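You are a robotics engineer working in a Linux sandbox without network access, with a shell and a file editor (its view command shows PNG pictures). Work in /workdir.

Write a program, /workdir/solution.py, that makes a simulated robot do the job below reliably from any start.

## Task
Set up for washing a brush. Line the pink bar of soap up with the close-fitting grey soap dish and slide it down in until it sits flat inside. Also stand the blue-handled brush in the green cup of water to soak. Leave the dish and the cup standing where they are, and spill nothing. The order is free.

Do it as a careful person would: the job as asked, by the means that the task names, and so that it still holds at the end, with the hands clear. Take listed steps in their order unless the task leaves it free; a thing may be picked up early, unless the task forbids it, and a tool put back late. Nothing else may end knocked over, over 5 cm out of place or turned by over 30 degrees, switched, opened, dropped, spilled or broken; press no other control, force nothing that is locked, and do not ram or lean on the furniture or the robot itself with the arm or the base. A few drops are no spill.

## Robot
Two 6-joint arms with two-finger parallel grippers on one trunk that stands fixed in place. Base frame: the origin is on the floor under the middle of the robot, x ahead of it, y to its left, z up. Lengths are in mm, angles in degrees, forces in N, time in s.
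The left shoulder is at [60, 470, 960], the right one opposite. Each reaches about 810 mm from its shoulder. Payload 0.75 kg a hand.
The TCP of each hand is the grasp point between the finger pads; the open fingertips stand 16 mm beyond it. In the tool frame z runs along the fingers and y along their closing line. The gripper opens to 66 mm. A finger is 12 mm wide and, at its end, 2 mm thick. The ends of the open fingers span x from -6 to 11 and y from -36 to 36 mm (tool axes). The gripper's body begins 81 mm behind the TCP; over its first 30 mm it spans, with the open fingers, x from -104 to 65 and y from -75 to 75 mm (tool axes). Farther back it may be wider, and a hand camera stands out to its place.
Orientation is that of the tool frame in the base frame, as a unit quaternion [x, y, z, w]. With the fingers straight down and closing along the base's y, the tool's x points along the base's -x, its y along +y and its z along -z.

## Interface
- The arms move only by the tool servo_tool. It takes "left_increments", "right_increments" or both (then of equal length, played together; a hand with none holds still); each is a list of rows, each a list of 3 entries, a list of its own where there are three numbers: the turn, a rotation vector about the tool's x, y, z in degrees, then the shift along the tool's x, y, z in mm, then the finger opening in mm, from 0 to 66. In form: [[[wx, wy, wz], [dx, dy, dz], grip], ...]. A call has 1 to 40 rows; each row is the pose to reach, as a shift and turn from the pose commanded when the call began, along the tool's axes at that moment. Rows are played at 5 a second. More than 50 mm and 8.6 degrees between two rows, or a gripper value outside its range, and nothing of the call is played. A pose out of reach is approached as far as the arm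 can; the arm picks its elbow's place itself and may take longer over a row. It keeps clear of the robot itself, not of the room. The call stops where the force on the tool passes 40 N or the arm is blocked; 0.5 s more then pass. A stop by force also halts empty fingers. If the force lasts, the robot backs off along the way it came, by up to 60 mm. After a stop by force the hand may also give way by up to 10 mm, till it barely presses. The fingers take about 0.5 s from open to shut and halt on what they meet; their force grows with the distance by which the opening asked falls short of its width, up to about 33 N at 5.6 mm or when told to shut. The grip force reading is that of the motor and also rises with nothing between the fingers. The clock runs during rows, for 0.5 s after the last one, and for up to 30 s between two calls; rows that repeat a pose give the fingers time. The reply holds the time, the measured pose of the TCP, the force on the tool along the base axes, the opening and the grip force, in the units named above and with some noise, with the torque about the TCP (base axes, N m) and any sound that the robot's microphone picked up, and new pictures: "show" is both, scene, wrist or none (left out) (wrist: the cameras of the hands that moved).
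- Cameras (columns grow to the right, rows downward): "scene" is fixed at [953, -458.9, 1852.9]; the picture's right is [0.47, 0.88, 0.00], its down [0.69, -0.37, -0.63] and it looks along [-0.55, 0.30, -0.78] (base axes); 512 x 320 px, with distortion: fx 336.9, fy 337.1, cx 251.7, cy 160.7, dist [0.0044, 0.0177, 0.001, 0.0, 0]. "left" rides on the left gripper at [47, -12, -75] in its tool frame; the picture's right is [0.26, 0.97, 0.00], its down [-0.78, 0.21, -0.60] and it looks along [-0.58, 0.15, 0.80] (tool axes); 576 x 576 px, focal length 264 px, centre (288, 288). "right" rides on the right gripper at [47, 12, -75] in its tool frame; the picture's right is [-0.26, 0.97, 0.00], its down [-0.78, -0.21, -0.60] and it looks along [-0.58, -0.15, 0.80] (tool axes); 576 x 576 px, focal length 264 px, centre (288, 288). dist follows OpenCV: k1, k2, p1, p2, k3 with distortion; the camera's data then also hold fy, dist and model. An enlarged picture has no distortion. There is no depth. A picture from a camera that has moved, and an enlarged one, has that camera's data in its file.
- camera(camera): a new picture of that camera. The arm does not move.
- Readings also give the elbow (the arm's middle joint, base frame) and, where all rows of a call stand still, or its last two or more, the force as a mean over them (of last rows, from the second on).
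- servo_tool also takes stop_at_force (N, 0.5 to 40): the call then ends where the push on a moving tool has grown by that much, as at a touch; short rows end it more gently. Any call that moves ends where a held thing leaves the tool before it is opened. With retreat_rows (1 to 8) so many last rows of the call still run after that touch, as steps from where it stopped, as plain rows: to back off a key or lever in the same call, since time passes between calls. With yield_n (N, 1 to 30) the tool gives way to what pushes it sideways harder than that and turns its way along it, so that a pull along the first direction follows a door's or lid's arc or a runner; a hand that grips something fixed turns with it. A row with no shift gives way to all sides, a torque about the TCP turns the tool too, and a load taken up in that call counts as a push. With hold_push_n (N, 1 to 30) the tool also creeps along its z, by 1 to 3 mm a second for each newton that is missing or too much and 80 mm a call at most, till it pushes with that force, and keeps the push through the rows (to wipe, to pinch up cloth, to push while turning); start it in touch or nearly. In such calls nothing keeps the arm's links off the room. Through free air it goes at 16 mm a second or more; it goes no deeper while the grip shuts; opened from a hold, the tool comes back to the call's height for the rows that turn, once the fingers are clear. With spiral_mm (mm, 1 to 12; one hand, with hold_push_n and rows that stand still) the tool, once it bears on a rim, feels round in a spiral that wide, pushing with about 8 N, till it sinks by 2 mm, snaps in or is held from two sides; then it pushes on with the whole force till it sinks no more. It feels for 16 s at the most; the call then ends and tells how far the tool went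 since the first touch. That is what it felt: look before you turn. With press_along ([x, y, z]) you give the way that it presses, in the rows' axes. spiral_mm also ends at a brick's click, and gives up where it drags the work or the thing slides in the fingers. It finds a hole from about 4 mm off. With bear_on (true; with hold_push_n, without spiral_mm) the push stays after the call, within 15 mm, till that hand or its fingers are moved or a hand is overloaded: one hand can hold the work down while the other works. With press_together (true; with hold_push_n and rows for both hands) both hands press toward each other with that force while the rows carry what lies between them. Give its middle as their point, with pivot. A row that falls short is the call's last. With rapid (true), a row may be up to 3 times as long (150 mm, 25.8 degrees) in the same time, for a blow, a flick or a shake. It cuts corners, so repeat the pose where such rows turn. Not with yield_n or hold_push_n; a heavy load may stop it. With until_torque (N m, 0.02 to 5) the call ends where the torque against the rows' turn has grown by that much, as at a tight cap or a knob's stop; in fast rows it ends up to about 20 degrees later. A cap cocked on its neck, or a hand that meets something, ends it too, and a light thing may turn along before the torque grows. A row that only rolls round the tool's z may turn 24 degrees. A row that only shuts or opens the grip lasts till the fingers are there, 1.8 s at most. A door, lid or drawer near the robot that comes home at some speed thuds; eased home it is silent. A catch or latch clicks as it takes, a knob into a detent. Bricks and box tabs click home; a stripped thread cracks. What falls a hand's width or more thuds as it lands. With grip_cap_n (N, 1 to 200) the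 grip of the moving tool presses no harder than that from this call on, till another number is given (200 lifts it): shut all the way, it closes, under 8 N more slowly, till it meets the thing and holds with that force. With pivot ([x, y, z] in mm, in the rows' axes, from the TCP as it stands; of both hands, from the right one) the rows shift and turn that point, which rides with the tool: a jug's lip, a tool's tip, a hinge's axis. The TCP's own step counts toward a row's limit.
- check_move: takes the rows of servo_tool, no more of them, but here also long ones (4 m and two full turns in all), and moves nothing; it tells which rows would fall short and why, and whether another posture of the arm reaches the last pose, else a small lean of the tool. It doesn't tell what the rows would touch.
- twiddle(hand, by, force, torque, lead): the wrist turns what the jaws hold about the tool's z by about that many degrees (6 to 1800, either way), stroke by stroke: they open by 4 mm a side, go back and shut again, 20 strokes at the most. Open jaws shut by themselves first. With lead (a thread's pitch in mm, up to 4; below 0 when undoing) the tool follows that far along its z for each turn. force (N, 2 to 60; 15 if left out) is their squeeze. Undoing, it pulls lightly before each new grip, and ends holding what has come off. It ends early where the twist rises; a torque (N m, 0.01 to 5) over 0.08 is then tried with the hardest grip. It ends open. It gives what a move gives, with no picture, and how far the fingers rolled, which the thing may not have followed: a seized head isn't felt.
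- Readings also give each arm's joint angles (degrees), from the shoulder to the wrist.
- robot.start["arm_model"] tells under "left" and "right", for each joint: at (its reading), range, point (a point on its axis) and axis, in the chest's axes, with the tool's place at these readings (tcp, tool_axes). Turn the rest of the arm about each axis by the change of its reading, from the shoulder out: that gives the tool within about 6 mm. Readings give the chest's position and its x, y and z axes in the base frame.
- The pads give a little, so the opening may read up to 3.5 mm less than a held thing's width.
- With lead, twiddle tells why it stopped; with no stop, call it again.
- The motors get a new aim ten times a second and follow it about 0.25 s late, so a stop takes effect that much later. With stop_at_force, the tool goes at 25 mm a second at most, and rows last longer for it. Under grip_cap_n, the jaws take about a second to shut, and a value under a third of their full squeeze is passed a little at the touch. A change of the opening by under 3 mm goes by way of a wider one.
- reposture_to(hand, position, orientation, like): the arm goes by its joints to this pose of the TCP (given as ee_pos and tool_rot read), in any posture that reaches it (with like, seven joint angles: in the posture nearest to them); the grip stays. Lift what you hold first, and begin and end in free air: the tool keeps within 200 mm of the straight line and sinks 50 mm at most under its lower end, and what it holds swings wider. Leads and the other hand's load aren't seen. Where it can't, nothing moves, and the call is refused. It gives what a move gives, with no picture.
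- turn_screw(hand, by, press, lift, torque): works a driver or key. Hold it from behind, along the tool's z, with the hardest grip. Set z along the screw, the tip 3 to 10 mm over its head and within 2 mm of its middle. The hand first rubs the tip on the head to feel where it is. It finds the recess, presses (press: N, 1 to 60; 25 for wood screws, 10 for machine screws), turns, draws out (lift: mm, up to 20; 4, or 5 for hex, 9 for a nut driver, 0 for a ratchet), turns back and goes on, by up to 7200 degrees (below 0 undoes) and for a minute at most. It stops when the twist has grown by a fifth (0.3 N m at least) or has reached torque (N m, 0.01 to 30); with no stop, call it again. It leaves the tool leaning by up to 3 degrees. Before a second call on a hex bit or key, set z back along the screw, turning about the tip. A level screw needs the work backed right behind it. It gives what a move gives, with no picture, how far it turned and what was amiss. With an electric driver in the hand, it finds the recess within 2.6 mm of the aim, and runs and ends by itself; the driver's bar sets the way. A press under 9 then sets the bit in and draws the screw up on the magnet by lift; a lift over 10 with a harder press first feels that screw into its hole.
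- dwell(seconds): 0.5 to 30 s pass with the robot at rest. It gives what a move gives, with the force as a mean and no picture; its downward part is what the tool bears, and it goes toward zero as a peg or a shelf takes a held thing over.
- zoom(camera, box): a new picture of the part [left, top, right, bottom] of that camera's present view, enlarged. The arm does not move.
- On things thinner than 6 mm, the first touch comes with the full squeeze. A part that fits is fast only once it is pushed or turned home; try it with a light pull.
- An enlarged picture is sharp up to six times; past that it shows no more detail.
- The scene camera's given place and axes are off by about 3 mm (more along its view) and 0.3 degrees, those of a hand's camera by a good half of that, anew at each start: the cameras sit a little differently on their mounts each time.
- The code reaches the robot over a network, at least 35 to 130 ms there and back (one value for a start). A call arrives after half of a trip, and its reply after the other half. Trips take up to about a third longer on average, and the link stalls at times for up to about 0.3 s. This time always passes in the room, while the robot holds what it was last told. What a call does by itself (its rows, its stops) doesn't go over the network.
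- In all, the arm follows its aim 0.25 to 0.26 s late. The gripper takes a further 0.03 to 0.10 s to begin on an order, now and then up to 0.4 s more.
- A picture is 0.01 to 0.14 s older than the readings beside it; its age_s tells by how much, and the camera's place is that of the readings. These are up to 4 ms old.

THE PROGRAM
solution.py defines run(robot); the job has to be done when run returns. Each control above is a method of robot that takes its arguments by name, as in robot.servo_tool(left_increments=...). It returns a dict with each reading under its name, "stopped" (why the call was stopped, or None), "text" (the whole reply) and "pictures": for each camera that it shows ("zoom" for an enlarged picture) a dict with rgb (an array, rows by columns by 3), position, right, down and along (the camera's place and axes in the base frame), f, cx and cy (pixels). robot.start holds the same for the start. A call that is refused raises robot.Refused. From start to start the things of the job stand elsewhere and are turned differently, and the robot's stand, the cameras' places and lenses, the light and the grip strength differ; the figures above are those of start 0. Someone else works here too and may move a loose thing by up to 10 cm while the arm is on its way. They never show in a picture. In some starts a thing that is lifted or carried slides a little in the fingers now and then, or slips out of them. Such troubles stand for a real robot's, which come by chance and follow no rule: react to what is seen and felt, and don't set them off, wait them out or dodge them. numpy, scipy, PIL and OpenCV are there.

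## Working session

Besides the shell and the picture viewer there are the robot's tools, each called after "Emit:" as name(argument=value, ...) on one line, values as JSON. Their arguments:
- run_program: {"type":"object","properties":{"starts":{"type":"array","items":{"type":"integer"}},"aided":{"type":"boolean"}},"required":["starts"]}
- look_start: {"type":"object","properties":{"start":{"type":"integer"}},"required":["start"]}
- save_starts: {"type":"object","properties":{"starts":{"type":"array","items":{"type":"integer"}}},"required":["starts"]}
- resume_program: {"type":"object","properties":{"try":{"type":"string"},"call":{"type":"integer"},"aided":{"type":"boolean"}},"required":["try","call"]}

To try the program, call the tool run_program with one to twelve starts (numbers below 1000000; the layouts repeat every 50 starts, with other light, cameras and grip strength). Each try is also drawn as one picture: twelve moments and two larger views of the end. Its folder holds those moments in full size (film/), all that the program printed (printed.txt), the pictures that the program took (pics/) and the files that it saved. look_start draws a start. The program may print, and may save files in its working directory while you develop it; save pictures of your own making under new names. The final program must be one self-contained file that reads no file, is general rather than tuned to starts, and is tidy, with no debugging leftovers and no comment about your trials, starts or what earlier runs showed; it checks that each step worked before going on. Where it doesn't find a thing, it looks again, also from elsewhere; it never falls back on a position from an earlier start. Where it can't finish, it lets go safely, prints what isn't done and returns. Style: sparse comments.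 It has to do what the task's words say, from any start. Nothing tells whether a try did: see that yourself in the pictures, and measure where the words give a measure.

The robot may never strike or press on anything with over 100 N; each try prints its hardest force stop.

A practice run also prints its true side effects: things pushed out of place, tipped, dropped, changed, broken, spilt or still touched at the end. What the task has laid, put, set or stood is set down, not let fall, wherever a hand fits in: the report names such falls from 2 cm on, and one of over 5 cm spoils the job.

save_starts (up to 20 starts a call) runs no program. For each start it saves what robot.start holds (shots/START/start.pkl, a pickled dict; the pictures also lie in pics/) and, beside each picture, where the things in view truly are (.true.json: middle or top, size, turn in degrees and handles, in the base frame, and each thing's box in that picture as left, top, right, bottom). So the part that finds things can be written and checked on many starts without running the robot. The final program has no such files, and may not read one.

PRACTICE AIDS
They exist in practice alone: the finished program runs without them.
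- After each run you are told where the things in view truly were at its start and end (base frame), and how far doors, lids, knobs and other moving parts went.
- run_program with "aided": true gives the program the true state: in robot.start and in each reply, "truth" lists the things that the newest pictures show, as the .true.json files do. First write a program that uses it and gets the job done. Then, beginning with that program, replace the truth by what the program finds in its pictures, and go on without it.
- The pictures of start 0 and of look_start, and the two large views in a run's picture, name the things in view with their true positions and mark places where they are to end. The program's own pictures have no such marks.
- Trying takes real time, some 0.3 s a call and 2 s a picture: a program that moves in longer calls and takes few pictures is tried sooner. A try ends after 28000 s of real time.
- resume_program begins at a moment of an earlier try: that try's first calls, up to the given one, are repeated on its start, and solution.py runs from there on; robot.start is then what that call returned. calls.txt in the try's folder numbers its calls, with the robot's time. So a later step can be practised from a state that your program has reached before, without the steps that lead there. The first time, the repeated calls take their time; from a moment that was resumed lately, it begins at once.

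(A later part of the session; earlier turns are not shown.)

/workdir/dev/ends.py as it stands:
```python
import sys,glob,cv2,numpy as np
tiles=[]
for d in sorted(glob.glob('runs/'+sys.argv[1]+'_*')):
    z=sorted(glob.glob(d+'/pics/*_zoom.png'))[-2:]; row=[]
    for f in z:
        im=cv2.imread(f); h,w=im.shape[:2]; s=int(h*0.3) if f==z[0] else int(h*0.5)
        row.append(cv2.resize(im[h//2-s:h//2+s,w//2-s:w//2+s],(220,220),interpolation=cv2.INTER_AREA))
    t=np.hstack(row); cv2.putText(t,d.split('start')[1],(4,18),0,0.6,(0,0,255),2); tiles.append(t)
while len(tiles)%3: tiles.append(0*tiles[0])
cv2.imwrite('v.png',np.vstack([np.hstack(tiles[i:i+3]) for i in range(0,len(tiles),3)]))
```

View /workdir/v.png

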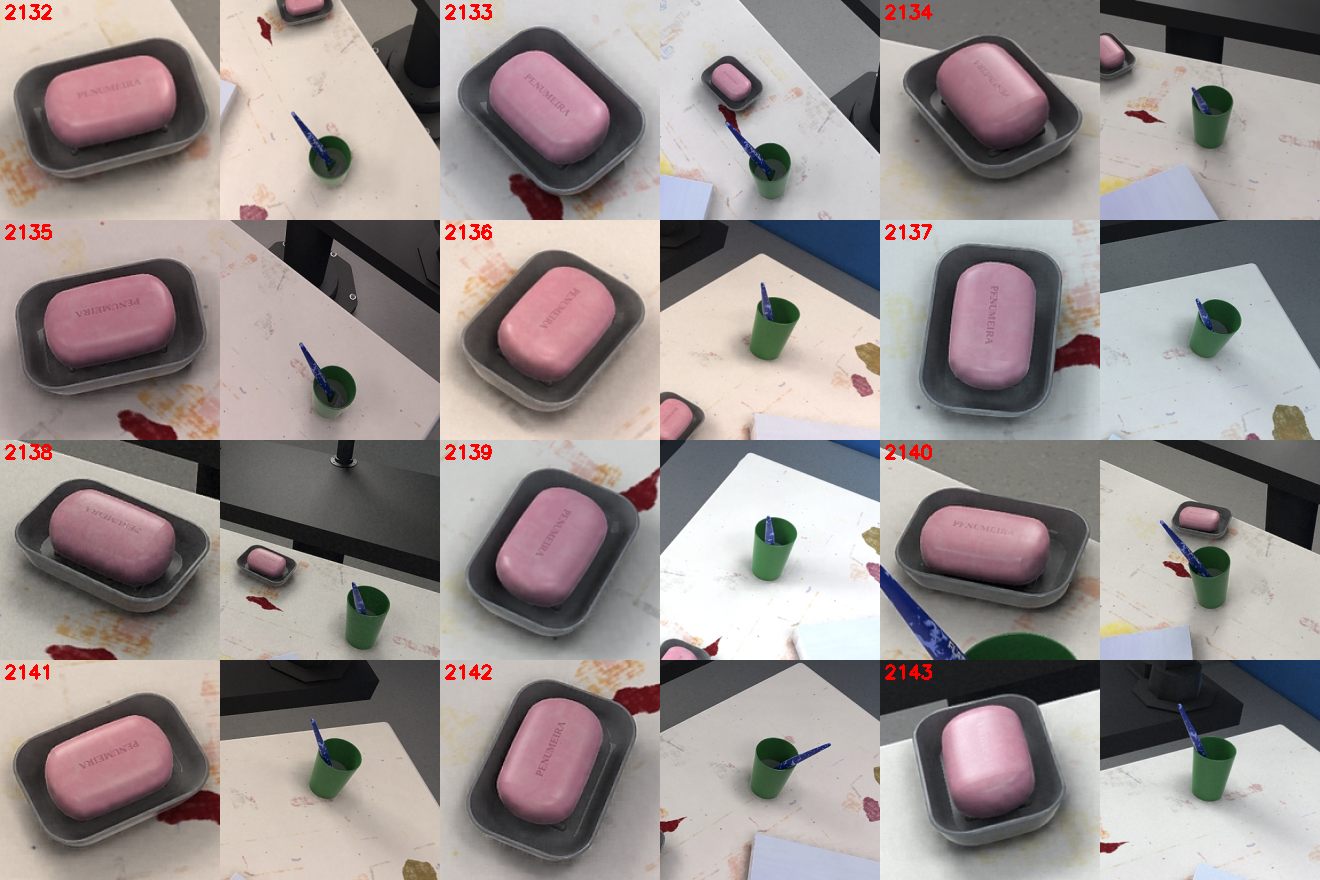

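View /workdir/runs/070_start2140/film.png

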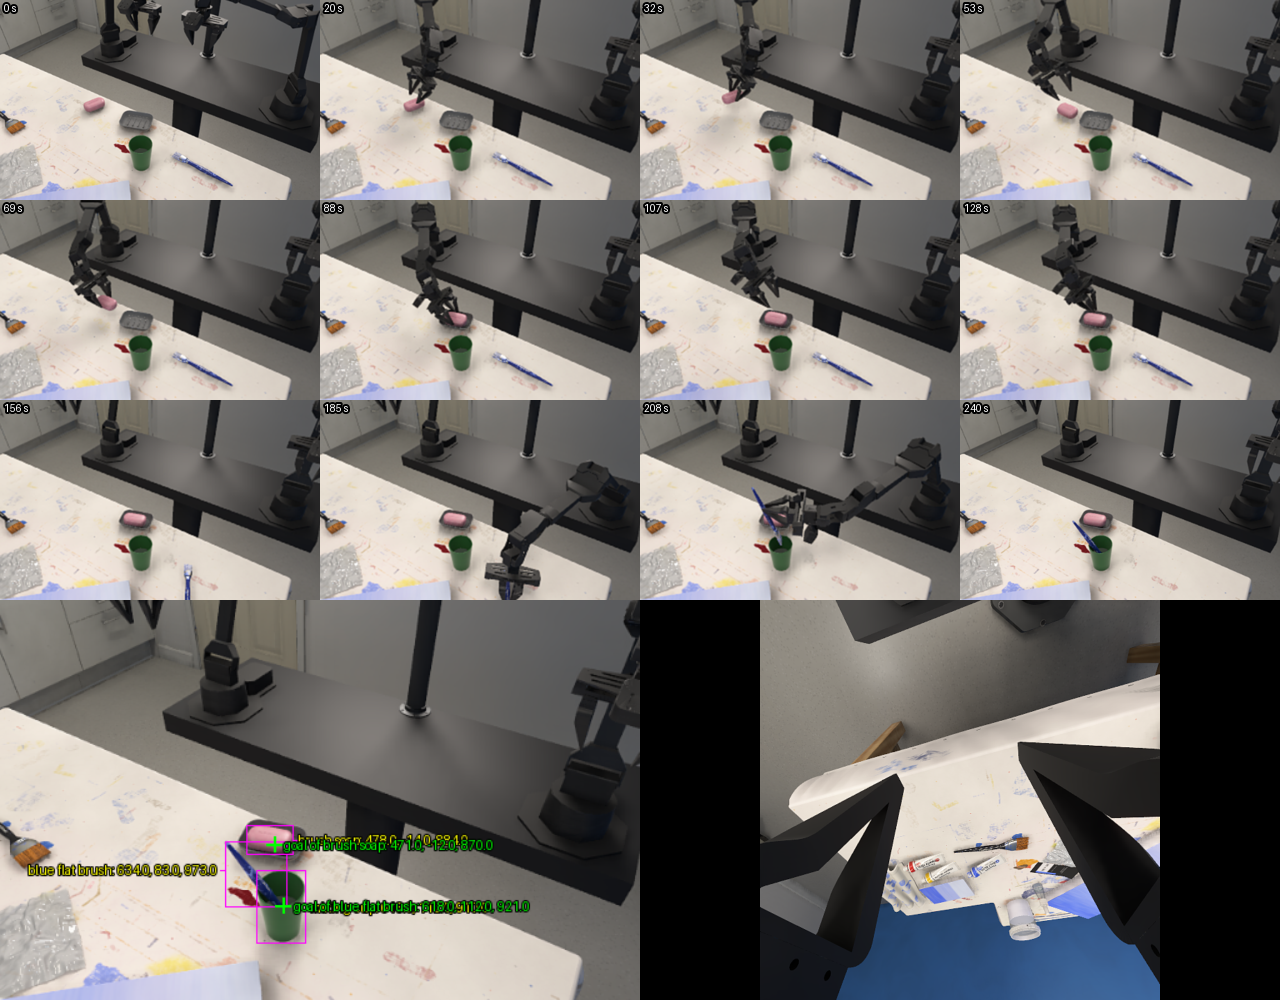

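Emit:
run_program(starts=[2144,2145,2146,2147,2148,2149,2150,2151,2152,2153,2154,2155])

```text
start 2144: the program ran to its end; ended at 126 s after 116 calls; force stops 0; side effects: none; picture: runs/071_start2144/film.png
truly, at the start (base frame, mm): brush soap middle [326.0, -262.0, 875.0], turned -160.0 degrees; soap dish top [429.0, -71.0, 870.0], turned 94.0 degrees; blue flat brush middle [309.0, 273.0, 866.0], turned -122.0 degrees; mixing cup middle [432.0, 254.0, 910.0], turned 73.0 degrees; blue flat brush bristles middle [253.0, 184.0, 864.0], turned to 0.4 degrees (shut 0.0, open 55.0); soap dish middle [429.0, -71.0, 872.0], turned 94.0 degrees
truly, at the end (base frame, mm): brush soap middle [429.0, -70.0, 884.0], turned 92.0 degrees; soap dish top [429.0, -71.0, 870.0], turned 94.0 degrees; blue flat brush middle [462.0, 267.0, 972.0], turned -157.0 degrees; mixing cup middle [432.0, 254.0, 910.0], turned 73.0 degrees; wide flat brush middle [520.0, -448.0, 866.0], turned 83.0 degrees; wide flat brush bristles middle [533.0, -334.0, 866.0], turned to 0.6 degrees (shut 0.0, open 55.0); primary red paint tube middle [528.0, -649.0, 871.0], turned -90.0 degrees; cobalt blue paint tube middle [610.0, -459.0, 871.0], turned -72.0 degrees; cobalt blue tube cap middle [625.0, -521.0, 880.0], turned -72.0 degrees; primary yellow paint tube middle [598.0, -620.0, 871.0], turned -78.0 degrees
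truly, parts that move: blue flat brush bristles turns from 0 (shut) to 55 (open) degrees: 0.4 at the start, 0 to 0.4 on the way, 0.3 at the end; wide flat brush bristles turns from 0 (shut) to 55 (open) degrees: 0.6 at the start, 0.6 to 0.6 on the way, 0.6 at the end
Working on the soap.
Setback: the soap is not where it was.
Working on the soap.
Working on the brush.
Done: the soap lies in the dish and the brush stands in the cup.

start 2145: the program ran to its end; ended at 116 s after 101 calls; force stops 0; side effects: none; picture: runs/071_start2145/film.png
truly, at the start (base frame, mm): brush soap middle [491.0, -320.0, 875.0], turned 71.0 degrees; soap dish top [479.0, -181.0, 870.0], turned -43.0 degrees; blue flat brush middle [374.0, 126.0, 866.0], turned -90.0 degrees; mixing cup middle [579.0, 329.0, 910.0], turned -87.0 degrees; blue flat brush bristles middle [374.0, 21.0, 864.0], turned to 0.4 degrees (shut 0.0, open 55.0); soap dish middle [479.0, -181.0, 872.0], turned -43.0 degrees
truly, at the end (base frame, mm): brush soap middle [478.0, -183.0, 884.0], turned 138.0 degrees; soap dish top [479.0, -181.0, 870.0], turned -43.0 degrees; blue flat brush middle [594.0, 299.0, 972.0], turned 117.0 degrees; mixing cup middle [579.0, 329.0, 910.0], turned -87.0 degrees; soap dish middle [479.0, -181.0, 872.0], turned -43.0 degrees
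truly, parts that move: blue flat brush bristles turns from 0 (shut) to 55 (open) degrees: 0.4 at the start, 0 to 0.5 on the way, 0.5 at the end; wide flat brush bristles turns from 0 (shut) to 55 (open) degrees: 0.6 at the start, 0.6 to 0.6 on the way, 0.6 at the end
Working on the soap.
Working on the brush.
Done: the soap lies in the dish and the brush stands in the cup.

start 2146: the program ran to its end; ended at 152 s after 119 calls; force stops 0; side effects: none; picture: runs/071_start2146/film.png
truly, at the start (base frame, mm): brush soap middle [572.0, -168.0, 875.0], turned -127.0 degrees; soap dish top [435.0, 48.0, 870.0], turned -153.0 degrees; blue flat brush middle [535.0, 318.0, 866.0], turned -142.0 degrees; mixing cup middle [521.0, 193.0, 910.0], turned -100.0 degrees; blue flat brush bristles middle [452.0, 253.0, 864.0], turned to 0.4 degrees (shut 0.0, open 55.0); soap dish middle [435.0, 48.0, 872.0], turned -153.0 degrees
truly, at the end (base frame, mm): brush soap middle [434.0, 49.0, 884.0], turned -156.0 degrees; soap dish top [435.0, 48.0, 870.0], turned -153.0 degrees; blue flat brush middle [523.0, 160.0, 973.0], turned 94.0 degrees; mixing cup middle [521.0, 193.0, 910.0], turned -100.0 degrees
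truly, parts that move: blue flat brush bristles turns from 0 (shut) to 55 (open) degrees: 0.4 at the start, -3 to 0.4 on the way, 0.3 at the end; wide flat brush bristles turns from 0 (shut) to 55 (open) degrees: 0.6 at the start, 0.6 to 0.6 on the way, 0.6 at the end; mist bottle button slides from 0 (shut) to 6 (open) mm: -0 at the start, -0 to -0 on the way, -0 at the end
Working on the soap.
Working on the brush.
Done: the soap lies in the dish and the brush stands in the cup.

start 2147: the program ran to its end; ended at 160 s after 140 calls; force stops 0; side effects: none; picture: runs/071_start2147/film.png
truly, at the start (base frame, mm): brush soap middle [548.0, -390.0, 875.0], turned -24.0 degrees; soap dish top [471.0, -84.0, 870.0], turned 96.0 degrees; blue flat brush middle [410.0, 238.0, 866.0], turned -102.0 degrees; mixing cup middle [517.0, 166.0, 910.0], turned -25.0 degrees; blue flat brush bristles middle [389.0, 135.0, 864.0], turned to 0.4 degrees (shut 0.0, open 55.0); soap dish middle [471.0, -84.0, 872.0], turned 96.0 degrees
truly, at the end (base frame, mm): brush soap middle [470.0, -85.0, 884.0], turned 95.0 degrees; soap dish top [470.0, -85.0, 870.0], turned 96.0 degrees; blue flat brush middle [531.0, 136.0, 972.0], turned 116.0 degrees; mixing cup middle [517.0, 166.0, 910.0], turned -25.0 degrees
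truly, parts that move: blue flat brush bristles turns from 0 (shut) to 55 (open) degrees: 0.4 at the start, -4.6 to 0.4 on the way, 0.3 at the end; wide flat brush bristles turns from 0 (shut) to 55 (open) degrees: 0.6 at the start, 0.6 to 0.6 on the way, 0.6 at the end; mist bottle button slides from 0 (shut) to 6 (open) mm: -0 at the start, -0 to -0 on the way, -0 at the end
Working on the soap.
Setback: it slipped out.
Working on the soap.
Working on the brush.
Done: the soap lies in the dish and the brush stands in the cup.

start 2148: the program ran to its end; ended at 350 s after 256 calls; force stops 0; side effects: none; picture: runs/071_start2148/film.png
truly, at the start (base frame, mm): brush soap middle [626.0, -204.0, 875.0], turned -59.0 degrees; soap dish top [600.0, -70.0, 870.0], turned 0.0 degrees; blue flat brush middle [586.0, 94.0, 866.0], turned 102.0 degrees; mixing cup middle [556.0, 247.0, 910.0], turned 107.0 degrees; soap dish middle [600.0, -70.0, 872.0], turned 0.0 degrees; blue flat brush bristles middle [564.0, 197.0, 864.0], turned to 0.4 degrees (shut 0.0, open 55.0)
truly, at the end (base frame, mm): brush soap middle [601.0, -68.0, 884.0], turned 4.0 degrees; soap dish top [601.0, -69.0, 870.0], turned 1.0 degrees; blue flat brush middle [588.0, 242.0, 972.0], turned 173.0 degrees; mixing cup middle [556.0, 247.0, 910.0], turned 107.0 degrees
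truly, parts that move: blue flat brush bristles turns from 0 (shut) to 55 (open) degrees: 0.4 at the start, 0 to 0.4 on the way, 0.3 at the end; wide flat brush bristles turns from 0 (shut) to 55 (open) degrees: 0.6 at the start, 0.6 to 0.6 on the way, 0.6 at the end; mist bottle button slides from 0 (shut) to 6 (open) mm: -0 at the start, -0 to -0 on the way, -0 at the end
Working on the soap.
Setback: it slipped out.
Working on the soap.
Setback: it slipped out.
Working on the soap.
Setback: the fingers did not get round it.
Working on the soap.
Working on the soap.
Working on the brush.
Working on the brush.
Done: the soap lies in the dish and the brush stands in the cup.

start 2149: the program ran to its end; ended at 144 s after 128 calls; force stops 0; side effects: none; picture: runs/071_start2149/film.png
truly, at the start (base frame, mm): brush soap middle [573.0, -303.0, 875.0], turned -92.0 degrees; soap dish top [555.0, -132.0, 870.0], turned 36.0 degrees; blue flat brush middle [496.0, 130.0, 866.0], turned 144.0 degrees; mixing cup middle [433.0, 293.0, 910.0], turned 174.0 degrees; blue flat brush bristles middle [411.0, 191.0, 864.0], turned to 0.4 degrees (shut 0.0, open 55.0); soap dish middle [555.0, -132.0, 872.0], turned 36.0 degrees
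truly, at the end (base frame, mm): brush soap middle [556.0, -131.0, 884.0], turned -145.0 degrees; soap dish top [555.0, -132.0, 870.0], turned 36.0 degrees; blue flat brush middle [424.0, 261.0, 972.0], turned 76.0 degrees; mixing cup middle [433.0, 293.0, 910.0], turned 174.0 degrees
truly, parts that move: blue flat brush bristles turns from 0 (shut) to 55 (open) degrees: 0.4 at the start, -0.1 to 0.4 on the way, 0.4 at the end; wide flat brush bristles turns from 0 (shut) to 55 (open) degrees: 0.6 at the start, 0.6 to 0.6 on the way, 0.6 at the end; mist bottle button slides from 0 (shut) to 6 (open) mm: -0 at the start, -0 to -0 on the way, -0 at the end
Working on the soap.
Setback: the soap is not where it was.
Working on the soap.
Working on the brush.
Done: the soap lies in the dish and the brush stands in the cup.

start 2150: the program ran to its end; ended at 176 s after 149 calls; force stops 0; side effects: none; picture: runs/071_start2150/film.png
truly, at the start (base frame, mm): brush soap middle [555.0, -266.0, 875.0], turned -43.0 degrees; soap dish top [416.0, -173.0, 870.0], turned 48.0 degrees; blue flat brush middle [566.0, 24.0, 866.0], turned -124.0 degrees; mixing cup middle [578.0, 333.0, 910.0], turned -23.0 degrees; blue flat brush bristles middle [507.0, -63.0, 864.0], turned to 0.4 degrees (shut 0.0, open 55.0); soap dish middle [416.0, -173.0, 872.0], turned 48.0 degrees
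truly, at the end (base frame, mm): brush soap middle [418.0, -173.0, 884.0], turned -132.0 degrees; soap dish top [416.0, -173.0, 870.0], turned 48.0 degrees; blue flat brush middle [595.0, 305.0, 973.0], turned 119.0 degrees; mixing cup middle [578.0, 333.0, 910.0], turned -23.0 degrees; soap dish middle [416.0, -173.0, 872.0], turned 48.0 degrees
truly, parts that move: blue flat brush bristles turns from 0 (shut) to 55 (open) degrees: 0.4 at the start, -0.2 to 0.4 on the way, 0.3 at the end; wide flat brush bristles turns from 0 (shut) to 55 (open) degrees: 0.6 at the start, 0.6 to 0.6 on the way, 0.6 at the end; mist bottle button slides from 0 (shut) to 6 (open) mm: -0 at the start, -0 to -0 on the way, -0 at the end
Working on the soap.
Working on the brush.
Working on the brush.
Done: the soap lies in the dish and the brush stands in the cup.

start 2151: the program ran to its end; ended at 125 s after 103 calls; force stops 0; side effects: none; picture: runs/071_start2151/film.png
truly, at the start (base frame, mm): brush soap middle [563.0, -288.0, 875.0], turned -6.0 degrees; soap dish top [538.0, -132.0, 870.0], turned -61.0 degrees; blue flat brush middle [400.0, -2.0, 866.0], turned -70.0 degrees; mixing cup middle [472.0, 303.0, 910.0], turned -165.0 degrees; blue flat brush bristles middle [437.0, -101.0, 864.0], turned to 0.4 degrees (shut 0.0, open 55.0); soap dish middle [538.0, -132.0, 872.0], turned -61.0 degrees
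truly, at the end (base frame, mm): brush soap middle [538.0, -133.0, 884.0], turned 113.0 degrees; soap dish top [538.0, -132.0, 870.0], turned -61.0 degrees; blue flat brush middle [472.0, 270.0, 972.0], turned 89.0 degrees; mixing cup middle [472.0, 303.0, 910.0], turned -165.0 degrees
truly, parts that move: blue flat brush bristles turns from 0 (shut) to 55 (open) degrees: 0.4 at the start, 0 to 0.5 on the way, 0.5 at the end; wide flat brush bristles turns from 0 (shut) to 55 (open) degrees: 0.6 at the start, 0.6 to 0.6 on the way, 0.6 at the end; mist bottle button slides from 0 (shut) to 6 (open) mm: -0 at the start, -0 to -0 on the way, -0 at the end
Working on the soap.
Working on the brush.
Done: the soap lies in the dish and the brush stands in the cup.

start 2152: the program ran to its end; ended at 127 s after 102 calls; force stops 0; side effects: none; picture: runs/071_start2152/film.png
truly, at the start (base frame, mm): brush soap middle [457.0, -263.0, 875.0], turned 29.0 degrees; soap dish top [529.0, -86.0, 870.0], turned -139.0 degrees; blue flat brush middle [487.0, 33.0, 866.0], turned -168.0 degrees; mixing cup middle [520.0, 174.0, 910.0], turned -138.0 degrees; blue flat brush bristles middle [384.0, 11.0, 864.0], turned to 0.4 degrees (shut 0.0, open 55.0); soap dish middle [529.0, -86.0, 872.0], turned -139.0 degrees
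truly, at the end (base frame, mm): brush soap middle [528.0, -83.0, 884.0], turned 42.0 degrees; soap dish top [529.0, -86.0, 870.0], turned -139.0 degrees; blue flat brush middle [525.0, 141.0, 972.0], turned 101.0 degrees; mixing cup middle [520.0, 174.0, 910.0], turned -138.0 degrees
truly, parts that move: blue flat brush bristles turns from 0 (shut) to 55 (open) degrees: 0.4 at the start, 0 to 0.6 on the way, 0.6 at the end; wide flat brush bristles turns from 0 (shut) to 55 (open) degrees: 0.6 at the start, 0.6 to 0.6 on the way, 0.6 at the end
Working on the soap.
Working on the brush.
Done: the soap lies in the dish and the brush stands in the cup.

start 2153: the program ran to its end; ended at 133 s after 110 calls; force stops 0; side effects: none; picture: runs/071_start2153/film.png
truly, at the start (base frame, mm): brush soap middle [437.0, -225.0, 875.0], turned -174.0 degrees; soap dish top [522.0, -4.0, 870.0], turned -97.0 degrees; blue flat brush middle [432.0, 129.0, 866.0], turned 22.0 degrees; mixing cup middle [438.0, 237.0, 910.0], turned -14.0 degrees; blue flat brush bristles middle [529.0, 168.0, 864.0], turned to 0.4 degrees (shut 0.0, open 55.0); soap dish middle [522.0, -4.0, 872.0], turned -97.0 degrees
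truly, at the end (base frame, mm): brush soap middle [523.0, -5.0, 884.0], turned -98.0 degrees; soap dish top [522.0, -4.0, 870.0], turned -97.0 degrees; blue flat brush middle [425.0, 207.0, 972.0], turned 68.0 degrees; mixing cup middle [438.0, 237.0, 910.0], turned -14.0 degrees
truly, parts that move: blue flat brush bristles turns from 0 (shut) to 55 (open) degrees: 0.4 at the start, 0 to 0.4 on the way, 0.4 at the end; wide flat brush bristles turns from 0 (shut) to 55 (open) degrees: 0.6 at the start, 0.6 to 0.6 on the way, 0.6 at the end
Working on the soap.
Working on the brush.
Done: the soap lies in the dish and the brush stands in the cup.

start 2154: the program ran to its end; ended at 309 s after 233 calls; force stops 0; side effects: none; picture: runs/071_start2154/film.png
truly, at the start (base frame, mm): brush soap middle [510.0, -252.0, 875.0], turned 71.0 degrees; soap dish top [553.0, -12.0, 870.0], turned 179.0 degrees; blue flat brush middle [554.0, 194.0, 866.0], turned 179.0 degrees; mixing cup middle [575.0, 309.0, 910.0], turned -141.0 degrees; blue flat brush bristles middle [449.0, 195.0, 864.0], turned to 0.4 degrees (shut 0.0, open 55.0); soap dish middle [553.0, -12.0, 872.0], turned 179.0 degrees
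truly, at the end (base frame, mm): brush soap middle [555.0, -11.0, 884.0], turned 4.0 degrees; soap dish top [553.0, -13.0, 870.0], turned 180.0 degrees; blue flat brush middle [590.0, 280.0, 972.0], turned 118.0 degrees; mixing cup middle [575.0, 309.0, 910.0], turned -141.0 degrees
truly, parts that move: blue flat brush bristles turns from 0 (shut) to 55 (open) degrees: 0.4 at the start, -1.5 to 0.5 on the way, 0.3 at the end; wide flat brush bristles turns from 0 (shut) to 55 (open) degrees: 0.6 at the start, 0.6 to 0.6 on the way, 0.6 at the end
Working on the soap.
Setback: the soap is not where it was.
Working on the soap.
Working on the soap.
Setback: it slipped out.
Working on the soap.
Working on the brush.
Working on the brush.
Done: the soap lies in the dish and the brush stands in the cup.

start 2155: the program ran to its end; ended at 122 s after 104 calls; force stops 0; side effects: none; picture: runs/071_start2155/film.png
truly, at the start (base frame, mm): brush soap middle [422.0, -210.0, 875.0], turned 1.0 degrees; soap dish top [456.0, -32.0, 870.0], turned -124.0 degrees; blue flat brush middle [432.0, 232.0, 866.0], turned -126.0 degrees; mixing cup middle [557.0, 167.0, 910.0], turned -104.0 degrees; blue flat brush bristles middle [371.0, 147.0, 864.0], turned to 0.4 degrees (shut 0.0, open 55.0); soap dish middle [456.0, -32.0, 872.0], turned -124.0 degrees
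truly, at the end (base frame, mm): brush soap middle [456.0, -31.0, 884.0], turned 56.0 degrees; soap dish top [456.0, -32.0, 870.0], turned -124.0 degrees; blue flat brush middle [574.0, 139.0, 973.0], turned 118.0 degrees; mixing cup middle [557.0, 167.0, 910.0], turned -104.0 degrees
truly, parts that move: blue flat brush bristles turns from 0 (shut) to 55 (open) degrees: 0.4 at the start, 0 to 0.5 on the way, 0.5 at the end; wide flat brush bristles turns from 0 (shut) to 55 (open) degrees: 0.6 at the start, 0.6 to 0.6 on the way, 0.6 at the end
Working on the soap.
Working on the brush.
Done: the soap lies in the dish and the brush stands in the cup.
```

Emit:
run_program(starts=[2156,2157,2158,2159,2160,2161,2162,2163,2164,2165,2166,2167])

```text
start 2156: the program ran to its end; ended at 126 s after 108 calls; force stops 0; side effects: none; picture: runs/072_start2156/film.png
truly, at the start (base frame, mm): brush soap middle [402.0, -241.0, 875.0], turned 137.0 degrees; soap dish top [542.0, -8.0, 870.0], turned -161.0 degrees; blue flat brush middle [391.0, 263.0, 866.0], turned -105.0 degrees; mixing cup middle [516.0, 301.0, 910.0], turned 5.0 degrees; blue flat brush bristles middle [363.0, 162.0, 864.0], turned to 0.4 degrees (shut 0.0, open 55.0); soap dish middle [542.0, -8.0, 872.0], turned -161.0 degrees
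truly, at the end (base frame, mm): brush soap middle [542.0, -9.0, 884.0], turned -160.0 degrees; soap dish top [542.0, -8.0, 870.0], turned -161.0 degrees; blue flat brush middle [508.0, 269.0, 972.0], turned 76.0 degrees; mixing cup middle [516.0, 301.0, 910.0], turned 5.0 degrees
truly, parts that move: blue flat brush bristles turns from 0 (shut) to 55 (open) degrees: 0.4 at the start, 0 to 0.4 on the way, 0.4 at the end; wide flat brush bristles turns from 0 (shut) to 55 (open) degrees: 0.6 at the start, 0.6 to 0.6 on the way, 0.6 at the end
Working on the soap.
Working on the brush.
Done: the soap lies in the dish and the brush stands in the cup.

start 2157: the program ran to its end; ended at 128 s after 104 calls; force stops 0; side effects: none; picture: runs/072_start2157/film.png
truly, at the start (base frame, mm): brush soap middle [510.0, -222.0, 875.0], turned 87.0 degrees; soap dish top [461.0, -47.0, 870.0], turned 148.0 degrees; blue flat brush middle [388.0, 292.0, 866.0], turned -76.0 degrees; mixing cup middle [531.0, 249.0, 910.0], turned 53.0 degrees; blue flat brush bristles middle [413.0, 190.0, 864.0], turned to 0.4 degrees (shut 0.0, open 55.0); soap dish middle [461.0, -47.0, 872.0], turned 148.0 degrees
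truly, at the end (base frame, mm): brush soap middle [462.0, -44.0, 884.0], turned -33.0 degrees; soap dish top [461.0, -47.0, 870.0], turned 148.0 degrees; blue flat brush middle [540.0, 217.0, 972.0], turned 107.0 degrees; mixing cup middle [531.0, 249.0, 910.0], turned 53.0 degrees; wide flat brush middle [620.0, -448.0, 866.0], turned 83.0 degrees
truly, parts that move: blue flat brush bristles turns from 0 (shut) to 55 (open) degrees: 0.4 at the start, 0 to 0.4 on the way, 0.4 at the end; wide flat brush bristles turns from 0 (shut) to 55 (open) degrees: 0.6 at the start, 0.6 to 0.6 on the way, 0.6 at the end; mist bottle button slides from 0 (shut) to 6 (open) mm: -0 at the start, -0 to -0 on the way, -0 at the end
Working on the soap.
Working on the brush.
Done: the soap lies in the dish and the brush stands in the cup.

start 2158: the program ran to its end; ended at 170 s after 133 calls; force stops 0; side effects: none; picture: runs/072_start2158/film.png
truly, at the start (base frame, mm): brush soap middle [424.0, -196.0, 875.0], turned -45.0 degrees; soap dish top [544.0, 27.0, 870.0], turned -107.0 degrees; blue flat brush middle [443.0, 162.0, 866.0], turned 161.0 degrees; mixing cup middle [488.0, 265.0, 910.0], turned -96.0 degrees; blue flat brush bristles middle [343.0, 195.0, 864.0], turned to 0.4 degrees (shut 0.0, open 55.0); soap dish middle [544.0, 27.0, 872.0], turned -107.0 degrees
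truly, at the end (base frame, mm): brush soap middle [546.0, 27.0, 884.0], turned -107.0 degrees; soap dish top [544.0, 27.0, 870.0], turned -107.0 degrees; blue flat brush middle [485.0, 232.0, 972.0], turned 86.0 degrees; mixing cup middle [488.0, 265.0, 910.0], turned -96.0 degrees
truly, parts that move: blue flat brush bristles turns from 0 (shut) to 55 (open) degrees: 0.4 at the start, 0 to 0.4 on the way, 0.3 at the end; wide flat brush bristles turns from 0 (shut) to 55 (open) degrees: 0.6 at the start, 0.6 to 0.6 on the way, 0.6 at the end
Working on the soap.
Working on the brush.
Working on the brush.
Done: the soap lies in the dish and the brush stands in the cup.

start 2159: the program ran to its end; ended at 169 s after 138 calls; force stops 0; side effects: none; picture: runs/072_start2159/film.png
truly, at the start (base frame, mm): brush soap middle [457.0, -349.0, 875.0], turned 163.0 degrees; soap dish top [428.0, -146.0, 870.0], turned -169.0 degrees; blue flat brush middle [468.0, -13.0, 866.0], turned 163.0 degrees; mixing cup middle [507.0, 128.0, 910.0], turned -130.0 degrees; blue flat brush bristles middle [368.0, 18.0, 864.0], turned to 0.4 degrees (shut 0.0, open 55.0); soap dish middle [428.0, -146.0, 872.0], turned -169.0 degrees
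truly, at the end (base frame, mm): brush soap middle [427.0, -146.0, 884.0], turned -169.0 degrees; soap dish top [428.0, -146.0, 870.0], turned -169.0 degrees; blue flat brush middle [515.0, 96.0, 972.0], turned 105.0 degrees; mixing cup middle [507.0, 128.0, 910.0], turned -130.0 degrees
truly, parts that move: blue flat brush bristles turns from 0 (shut) to 55 (open) degrees: 0.4 at the start, -1.2 to 0.4 on the way, 0.3 at the end; wide flat brush bristles turns from 0 (shut) to 55 (open) degrees: 0.6 at the start, 0.6 to 0.6 on the way, 0.6 at the end
Working on the soap.
Working on the brush.
Working on the brush.
Done: the soap lies in the dish and the brush stands in the cup.

start 2160: the program ran to its end; ended at 133 s after 119 calls; force stops 0; side effects: none; picture: runs/072_start2160/film.png
truly, at the start (base frame, mm): brush soap middle [394.0, -358.0, 875.0], turned 84.0 degrees; soap dish top [437.0, -177.0, 870.0], turned 137.0 degrees; blue flat brush middle [364.0, 51.0, 866.0], turned -71.0 degrees; mixing cup middle [522.0, 223.0, 910.0], turned -81.0 degrees; soap dish middle [437.0, -177.0, 872.0], turned 137.0 degrees; blue flat brush bristles middle [398.0, -49.0, 864.0], turned to 0.4 degrees (shut 0.0, open 55.0)
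truly, at the end (base frame, mm): brush soap middle [437.0, -177.0, 884.0], turned 136.0 degrees; soap dish top [437.0, -177.0, 870.0], turned 137.0 degrees; blue flat brush middle [526.0, 190.0, 972.0], turned 97.0 degrees; mixing cup middle [522.0, 223.0, 910.0], turned -81.0 degrees; soap dish middle [437.0, -177.0, 872.0], turned 137.0 degrees; wide flat brush middle [620.0, -548.0, 866.0], turned 83.0 degrees; wide flat brush bristles middle [633.0, -434.0, 866.0], turned to 0.6 degrees (shut 0.0, open 55.0)
truly, parts that move: blue flat brush bristles turns from 0 (shut) to 55 (open) degrees: 0.4 at the start, 0 to 0.4 on the way, 0.4 at the end; wide flat brush bristles turns from 0 (shut) to 55 (open) degrees: 0.6 at the start, 0.6 to 0.6 on the way, 0.6 at the end
Working on the soap.
Setback: the soap is not where it was.
Working on the soap.
Working on the brush.
Done: the soap lies in the dish and the brush stands in the cup.

start 2161: the program ran to its end; ended at 235 s after 175 calls; force stops 0; side effects: none; picture: runs/072_start2161/film.png
truly, at the start (base frame, mm): brush soap middle [590.0, -365.0, 875.0], turned -58.0 degrees; soap dish top [612.0, 2.0, 870.0], turned -53.0 degrees; blue flat brush middle [473.0, 17.0, 866.0], turned 78.0 degrees; mixing cup middle [605.0, 164.0, 910.0], turned -74.0 degrees; blue flat brush bristles middle [495.0, 120.0, 864.0], turned to 0.4 degrees (shut 0.0, open 55.0); soap dish middle [612.0, 2.0, 872.0], turned -53.0 degrees
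truly, at the end (base frame, mm): brush soap middle [613.0, 6.0, 884.0], turned -49.0 degrees; soap dish top [612.0, 2.0, 870.0], turned -53.0 degrees; blue flat brush middle [638.0, 160.0, 973.0], turned 173.0 degrees; mixing cup middle [605.0, 164.0, 910.0], turned -74.0 degrees
truly, parts that move: blue flat brush bristles turns from 0 (shut) to 55 (open) degrees: 0.4 at the start, 0 to 0.4 on the way, 0.3 at the end; wide flat brush bristles turns from 0 (shut) to 55 (open) degrees: 0.6 at the start, 0.6 to 0.6 on the way, 0.6 at the end; mist bottle button slides from 0 (shut) to 6 (open) mm: -0 at the start, -0 to -0 on the way, -0 at the end
Working on the soap.
Setback: it cannot be reached.
Working on the brush.
Working on the soap.
Setback: the soap is not where it was.
Working on the soap.
Working on the soap.
Done: the soap lies in the dish and the brush stands in the cup.

start 2162: the program ran to its end; ended at 149 s after 120 calls; force stops 0; side effects: none; picture: runs/072_start2162/film.png
truly, at the start (base frame, mm): brush soap middle [458.0, -185.0, 875.0], turned -164.0 degrees; soap dish top [500.0, -70.0, 870.0], turned 0.0 degrees; blue flat brush middle [501.0, 59.0, 866.0], turned 147.0 degrees; mixing cup middle [542.0, 326.0, 910.0], turned -148.0 degrees; blue flat brush bristles middle [412.0, 115.0, 864.0], turned to 0.4 degrees (shut 0.0, open 55.0); soap dish middle [500.0, -70.0, 872.0], turned 0.0 degrees
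truly, at the end (base frame, mm): brush soap middle [501.0, -71.0, 884.0], turned 178.0 degrees; soap dish top [500.0, -70.0, 870.0], turned 0.0 degrees; blue flat brush middle [558.0, 297.0, 973.0], turned 118.0 degrees; mixing cup middle [542.0, 326.0, 910.0], turned -148.0 degrees; wide flat brush middle [620.0, -498.0, 866.0], turned 83.0 degrees
truly, parts that move: blue flat brush bristles turns from 0 (shut) to 55 (open) degrees: 0.4 at the start, 0 to 0.4 on the way, 0.2 at the end; wide flat brush bristles turns from 0 (shut) to 55 (open) degrees: 0.6 at the start, 0.6 to 0.6 on the way, 0.6 at the end
Working on the soap.
Working on the brush.
Setback: the brush is not where it was.
Working on the brush.
Done: the soap lies in the dish and the brush stands in the cup.

start 2163: the program ran to its end; ended at 112 s after 102 calls; force stops 0; side effects: none; picture: runs/072_start2163/film.png
truly, at the start (base frame, mm): brush soap middle [502.0, -192.0, 875.0], turned -74.0 degrees; soap dish top [538.0, -3.0, 870.0], turned 81.0 degrees; blue flat brush middle [343.0, 200.0, 866.0], turned -101.0 degrees; mixing cup middle [439.0, 368.0, 910.0], turned -159.0 degrees; blue flat brush bristles middle [323.0, 97.0, 864.0], turned to 0.4 degrees (shut 0.0, open 55.0); soap dish middle [538.0, -3.0, 872.0], turned 81.0 degrees
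truly, at the end (base frame, mm): brush soap middle [540.0, -2.0, 884.0], turned -100.0 degrees; soap dish top [538.0, -3.0, 870.0], turned 81.0 degrees; blue flat brush middle [440.0, 335.0, 973.0], turned 91.0 degrees; mixing cup middle [439.0, 368.0, 910.0], turned -159.0 degrees; wide flat brush middle [620.0, -498.0, 866.0], turned 83.0 degrees
truly, parts that move: blue flat brush bristles turns from 0 (shut) to 55 (open) degrees: 0.4 at the start, 0 to 0.5 on the way, 0.5 at the end; wide flat brush bristles turns from 0 (shut) to 55 (open) degrees: 0.6 at the start, 0.6 to 0.6 on the way, 0.6 at the end; mist bottle button slides from 0 (shut) to 6 (open) mm: -0 at the start, -0 to -0 on the way, -0 at the end
Working on the soap.
Working on the brush.
Done: the soap lies in the dish and the brush stands in the cup.

start 2164: the program ran to its end; ended at 112 s after 98 calls; force stops 0; side effects: none; picture: runs/072_start2164/film.png
truly, at the start (base frame, mm): brush soap middle [427.0, -245.0, 875.0], turned -170.0 degrees; soap dish top [414.0, -33.0, 870.0], turned 61.0 degrees; blue flat brush middle [232.0, -13.0, 866.0], turned 92.0 degrees; mixing cup middle [389.0, 153.0, 910.0], turned -3.0 degrees; blue flat brush bristles middle [227.0, 92.0, 864.0], turned to 0.4 degrees (shut 0.0, open 55.0); soap dish middle [414.0, -33.0, 872.0], turned 61.0 degrees
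truly, at the end (base frame, mm): brush soap middle [415.0, -33.0, 884.0], turned -119.0 degrees; soap dish top [414.0, -33.0, 870.0], turned 61.0 degrees; blue flat brush middle [370.0, 126.0, 973.0], turned 58.0 degrees; mixing cup middle [389.0, 153.0, 910.0], turned -3.0 degrees; wide flat brush middle [520.0, -548.0, 866.0], turned 83.0 degrees; wide flat brush bristles middle [533.0, -434.0, 866.0], turned to 0.6 degrees (shut 0.0, open 55.0); cobalt blue paint tube middle [610.0, -559.0, 871.0], turned -72.0 degrees
truly, parts that move: blue flat brush bristles turns from 0 (shut) to 55 (open) degrees: 0.4 at the start, 0 to 0.4 on the way, 0.4 at the end; wide flat brush bristles turns from 0 (shut) to 55 (open) degrees: 0.6 at the start, 0.6 to 0.6 on the way, 0.6 at the end; mist bottle button slides from 0 (shut) to 6 (open) mm: -0 at the start, -0 to -0 on the way, -0 at the end
Working on the soap.
Working on the brush.
Done: the soap lies in the dish and the brush stands in the cup.

start 2165: the program ran to its end; ended at 131 s after 106 calls; force stops 0; side effects: none; picture: runs/072_start2165/film.png
truly, at the start (base frame, mm): brush soap middle [522.0, -328.0, 875.0], turned -91.0 degrees; soap dish top [472.0, -32.0, 870.0], turned -68.0 degrees; blue flat brush middle [490.0, 126.0, 866.0], turned -144.0 degrees; mixing cup middle [478.0, 394.0, 910.0], turned 148.0 degrees; blue flat brush bristles middle [405.0, 64.0, 864.0], turned to 0.4 degrees (shut 0.0, open 55.0); soap dish middle [472.0, -32.0, 872.0], turned -68.0 degrees
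truly, at the end (base frame, mm): brush soap middle [472.0, -33.0, 884.0], turned 110.0 degrees; soap dish top [472.0, -32.0, 870.0], turned -67.0 degrees; blue flat brush middle [477.0, 361.0, 973.0], turned 87.0 degrees; mixing cup middle [478.0, 394.0, 910.0], turned 148.0 degrees
truly, parts that move: blue flat brush bristles turns from 0 (shut) to 55 (open) degrees: 0.4 at the start, 0 to 0.5 on the way, 0.5 at the end; wide flat brush bristles turns from 0 (shut) to 55 (open) degrees: 0.6 at the start, 0.6 to 0.6 on the way, 0.6 at the end; mist bottle button slides from 0 (shut) to 6 (open) mm: -0 at the start, -0 to -0 on the way, -0 at the end
Working on the soap.
Working on the brush.
Done: the soap lies in the dish and the brush stands in the cup.

start 2166: the program ran to its end; ended at 125 s after 104 calls; force stops 0; side effects: none; picture: runs/072_start2166/film.png
truly, at the start (base frame, mm): brush soap middle [524.0, -331.0, 875.0], turned 87.0 degrees; soap dish top [478.0, -85.0, 870.0], turned -103.0 degrees; blue flat brush middle [386.0, 197.0, 866.0], turned -95.0 degrees; mixing cup middle [585.0, 309.0, 910.0], turned 28.0 degrees; blue flat brush bristles middle [377.0, 93.0, 864.0], turned to 0.4 degrees (shut 0.0, open 55.0); soap dish middle [478.0, -85.0, 872.0], turned -103.0 degrees
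truly, at the end (base frame, mm): brush soap middle [478.0, -83.0, 884.0], turned -102.0 degrees; soap dish top [477.0, -85.0, 870.0], turned -103.0 degrees; blue flat brush middle [596.0, 278.0, 972.0], turned 112.0 degrees; mixing cup middle [585.0, 309.0, 910.0], turned 28.0 degrees
truly, parts that move: blue flat brush bristles turns from 0 (shut) to 55 (open) degrees: 0.4 at the start, 0 to 0.5 on the way, 0.5 at the end; wide flat brush bristles turns from 0 (shut) to 55 (open) degrees: 0.6 at the start, 0.6 to 0.6 on the way, 0.6 at the end; mist bottle button slides from 0 (shut) to 6 (open) mm: -0 at the start, -0 to -0 on the way, -0 at the end
Working on the soap.
Working on the brush.
Done: the soap lies in the dish and the brush stands in the cup.

start 2167: the program ran to its end; ended at 133 s after 117 calls; force stops 0; side effects: none; picture: runs/072_start2167/film.png
truly, at the start (base frame, mm): brush soap middle [462.0, -353.0, 875.0], turned 111.0 degrees; soap dish top [518.0, -175.0, 870.0], turned -160.0 degrees; blue flat brush middle [375.0, 84.0, 866.0], turned 124.0 degrees; mixing cup middle [544.0, 318.0, 910.0], turned 16.0 degrees; blue flat brush bristles middle [315.0, 171.0, 864.0], turned to 0.4 degrees (shut 0.0, open 55.0); soap dish middle [518.0, -175.0, 872.0], turned -160.0 degrees
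truly, at the end (base frame, mm): brush soap middle [518.0, -174.0, 884.0], turned 21.0 degrees; soap dish top [518.0, -175.0, 870.0], turned -160.0 degrees; blue flat brush middle [548.0, 285.0, 972.0], turned 96.0 degrees; mixing cup middle [544.0, 318.0, 910.0], turned 16.0 degrees; wide flat brush middle [620.0, -498.0, 866.0], turned 83.0 degrees
truly, parts that move: blue flat brush bristles turns from 0 (shut) to 55 (open) degrees: 0.4 at the start, 0 to 0.4 on the way, 0.4 at the end; wide flat brush bristles turns from 0 (shut) to 55 (open) degrees: 0.6 at the start, 0.6 to 0.6 on the way, 0.6 at the end; mist bottle button slides from 0 (shut) to 6 (open) mm: -0 at the start, -0 to -0 on the way, -0 at the end
Working on the soap.
Setback: the soap is not where it was.
Working on the soap.
Working on the brush.
Done: the soap lies in the dish and the brush stands in the cup.
```

```bash
cd /workdir && python dev/ends.py 071 && cp v.png w0.png && python dev/ends.py 072 && cp v.png w1.png
```

```text
(no output)
```

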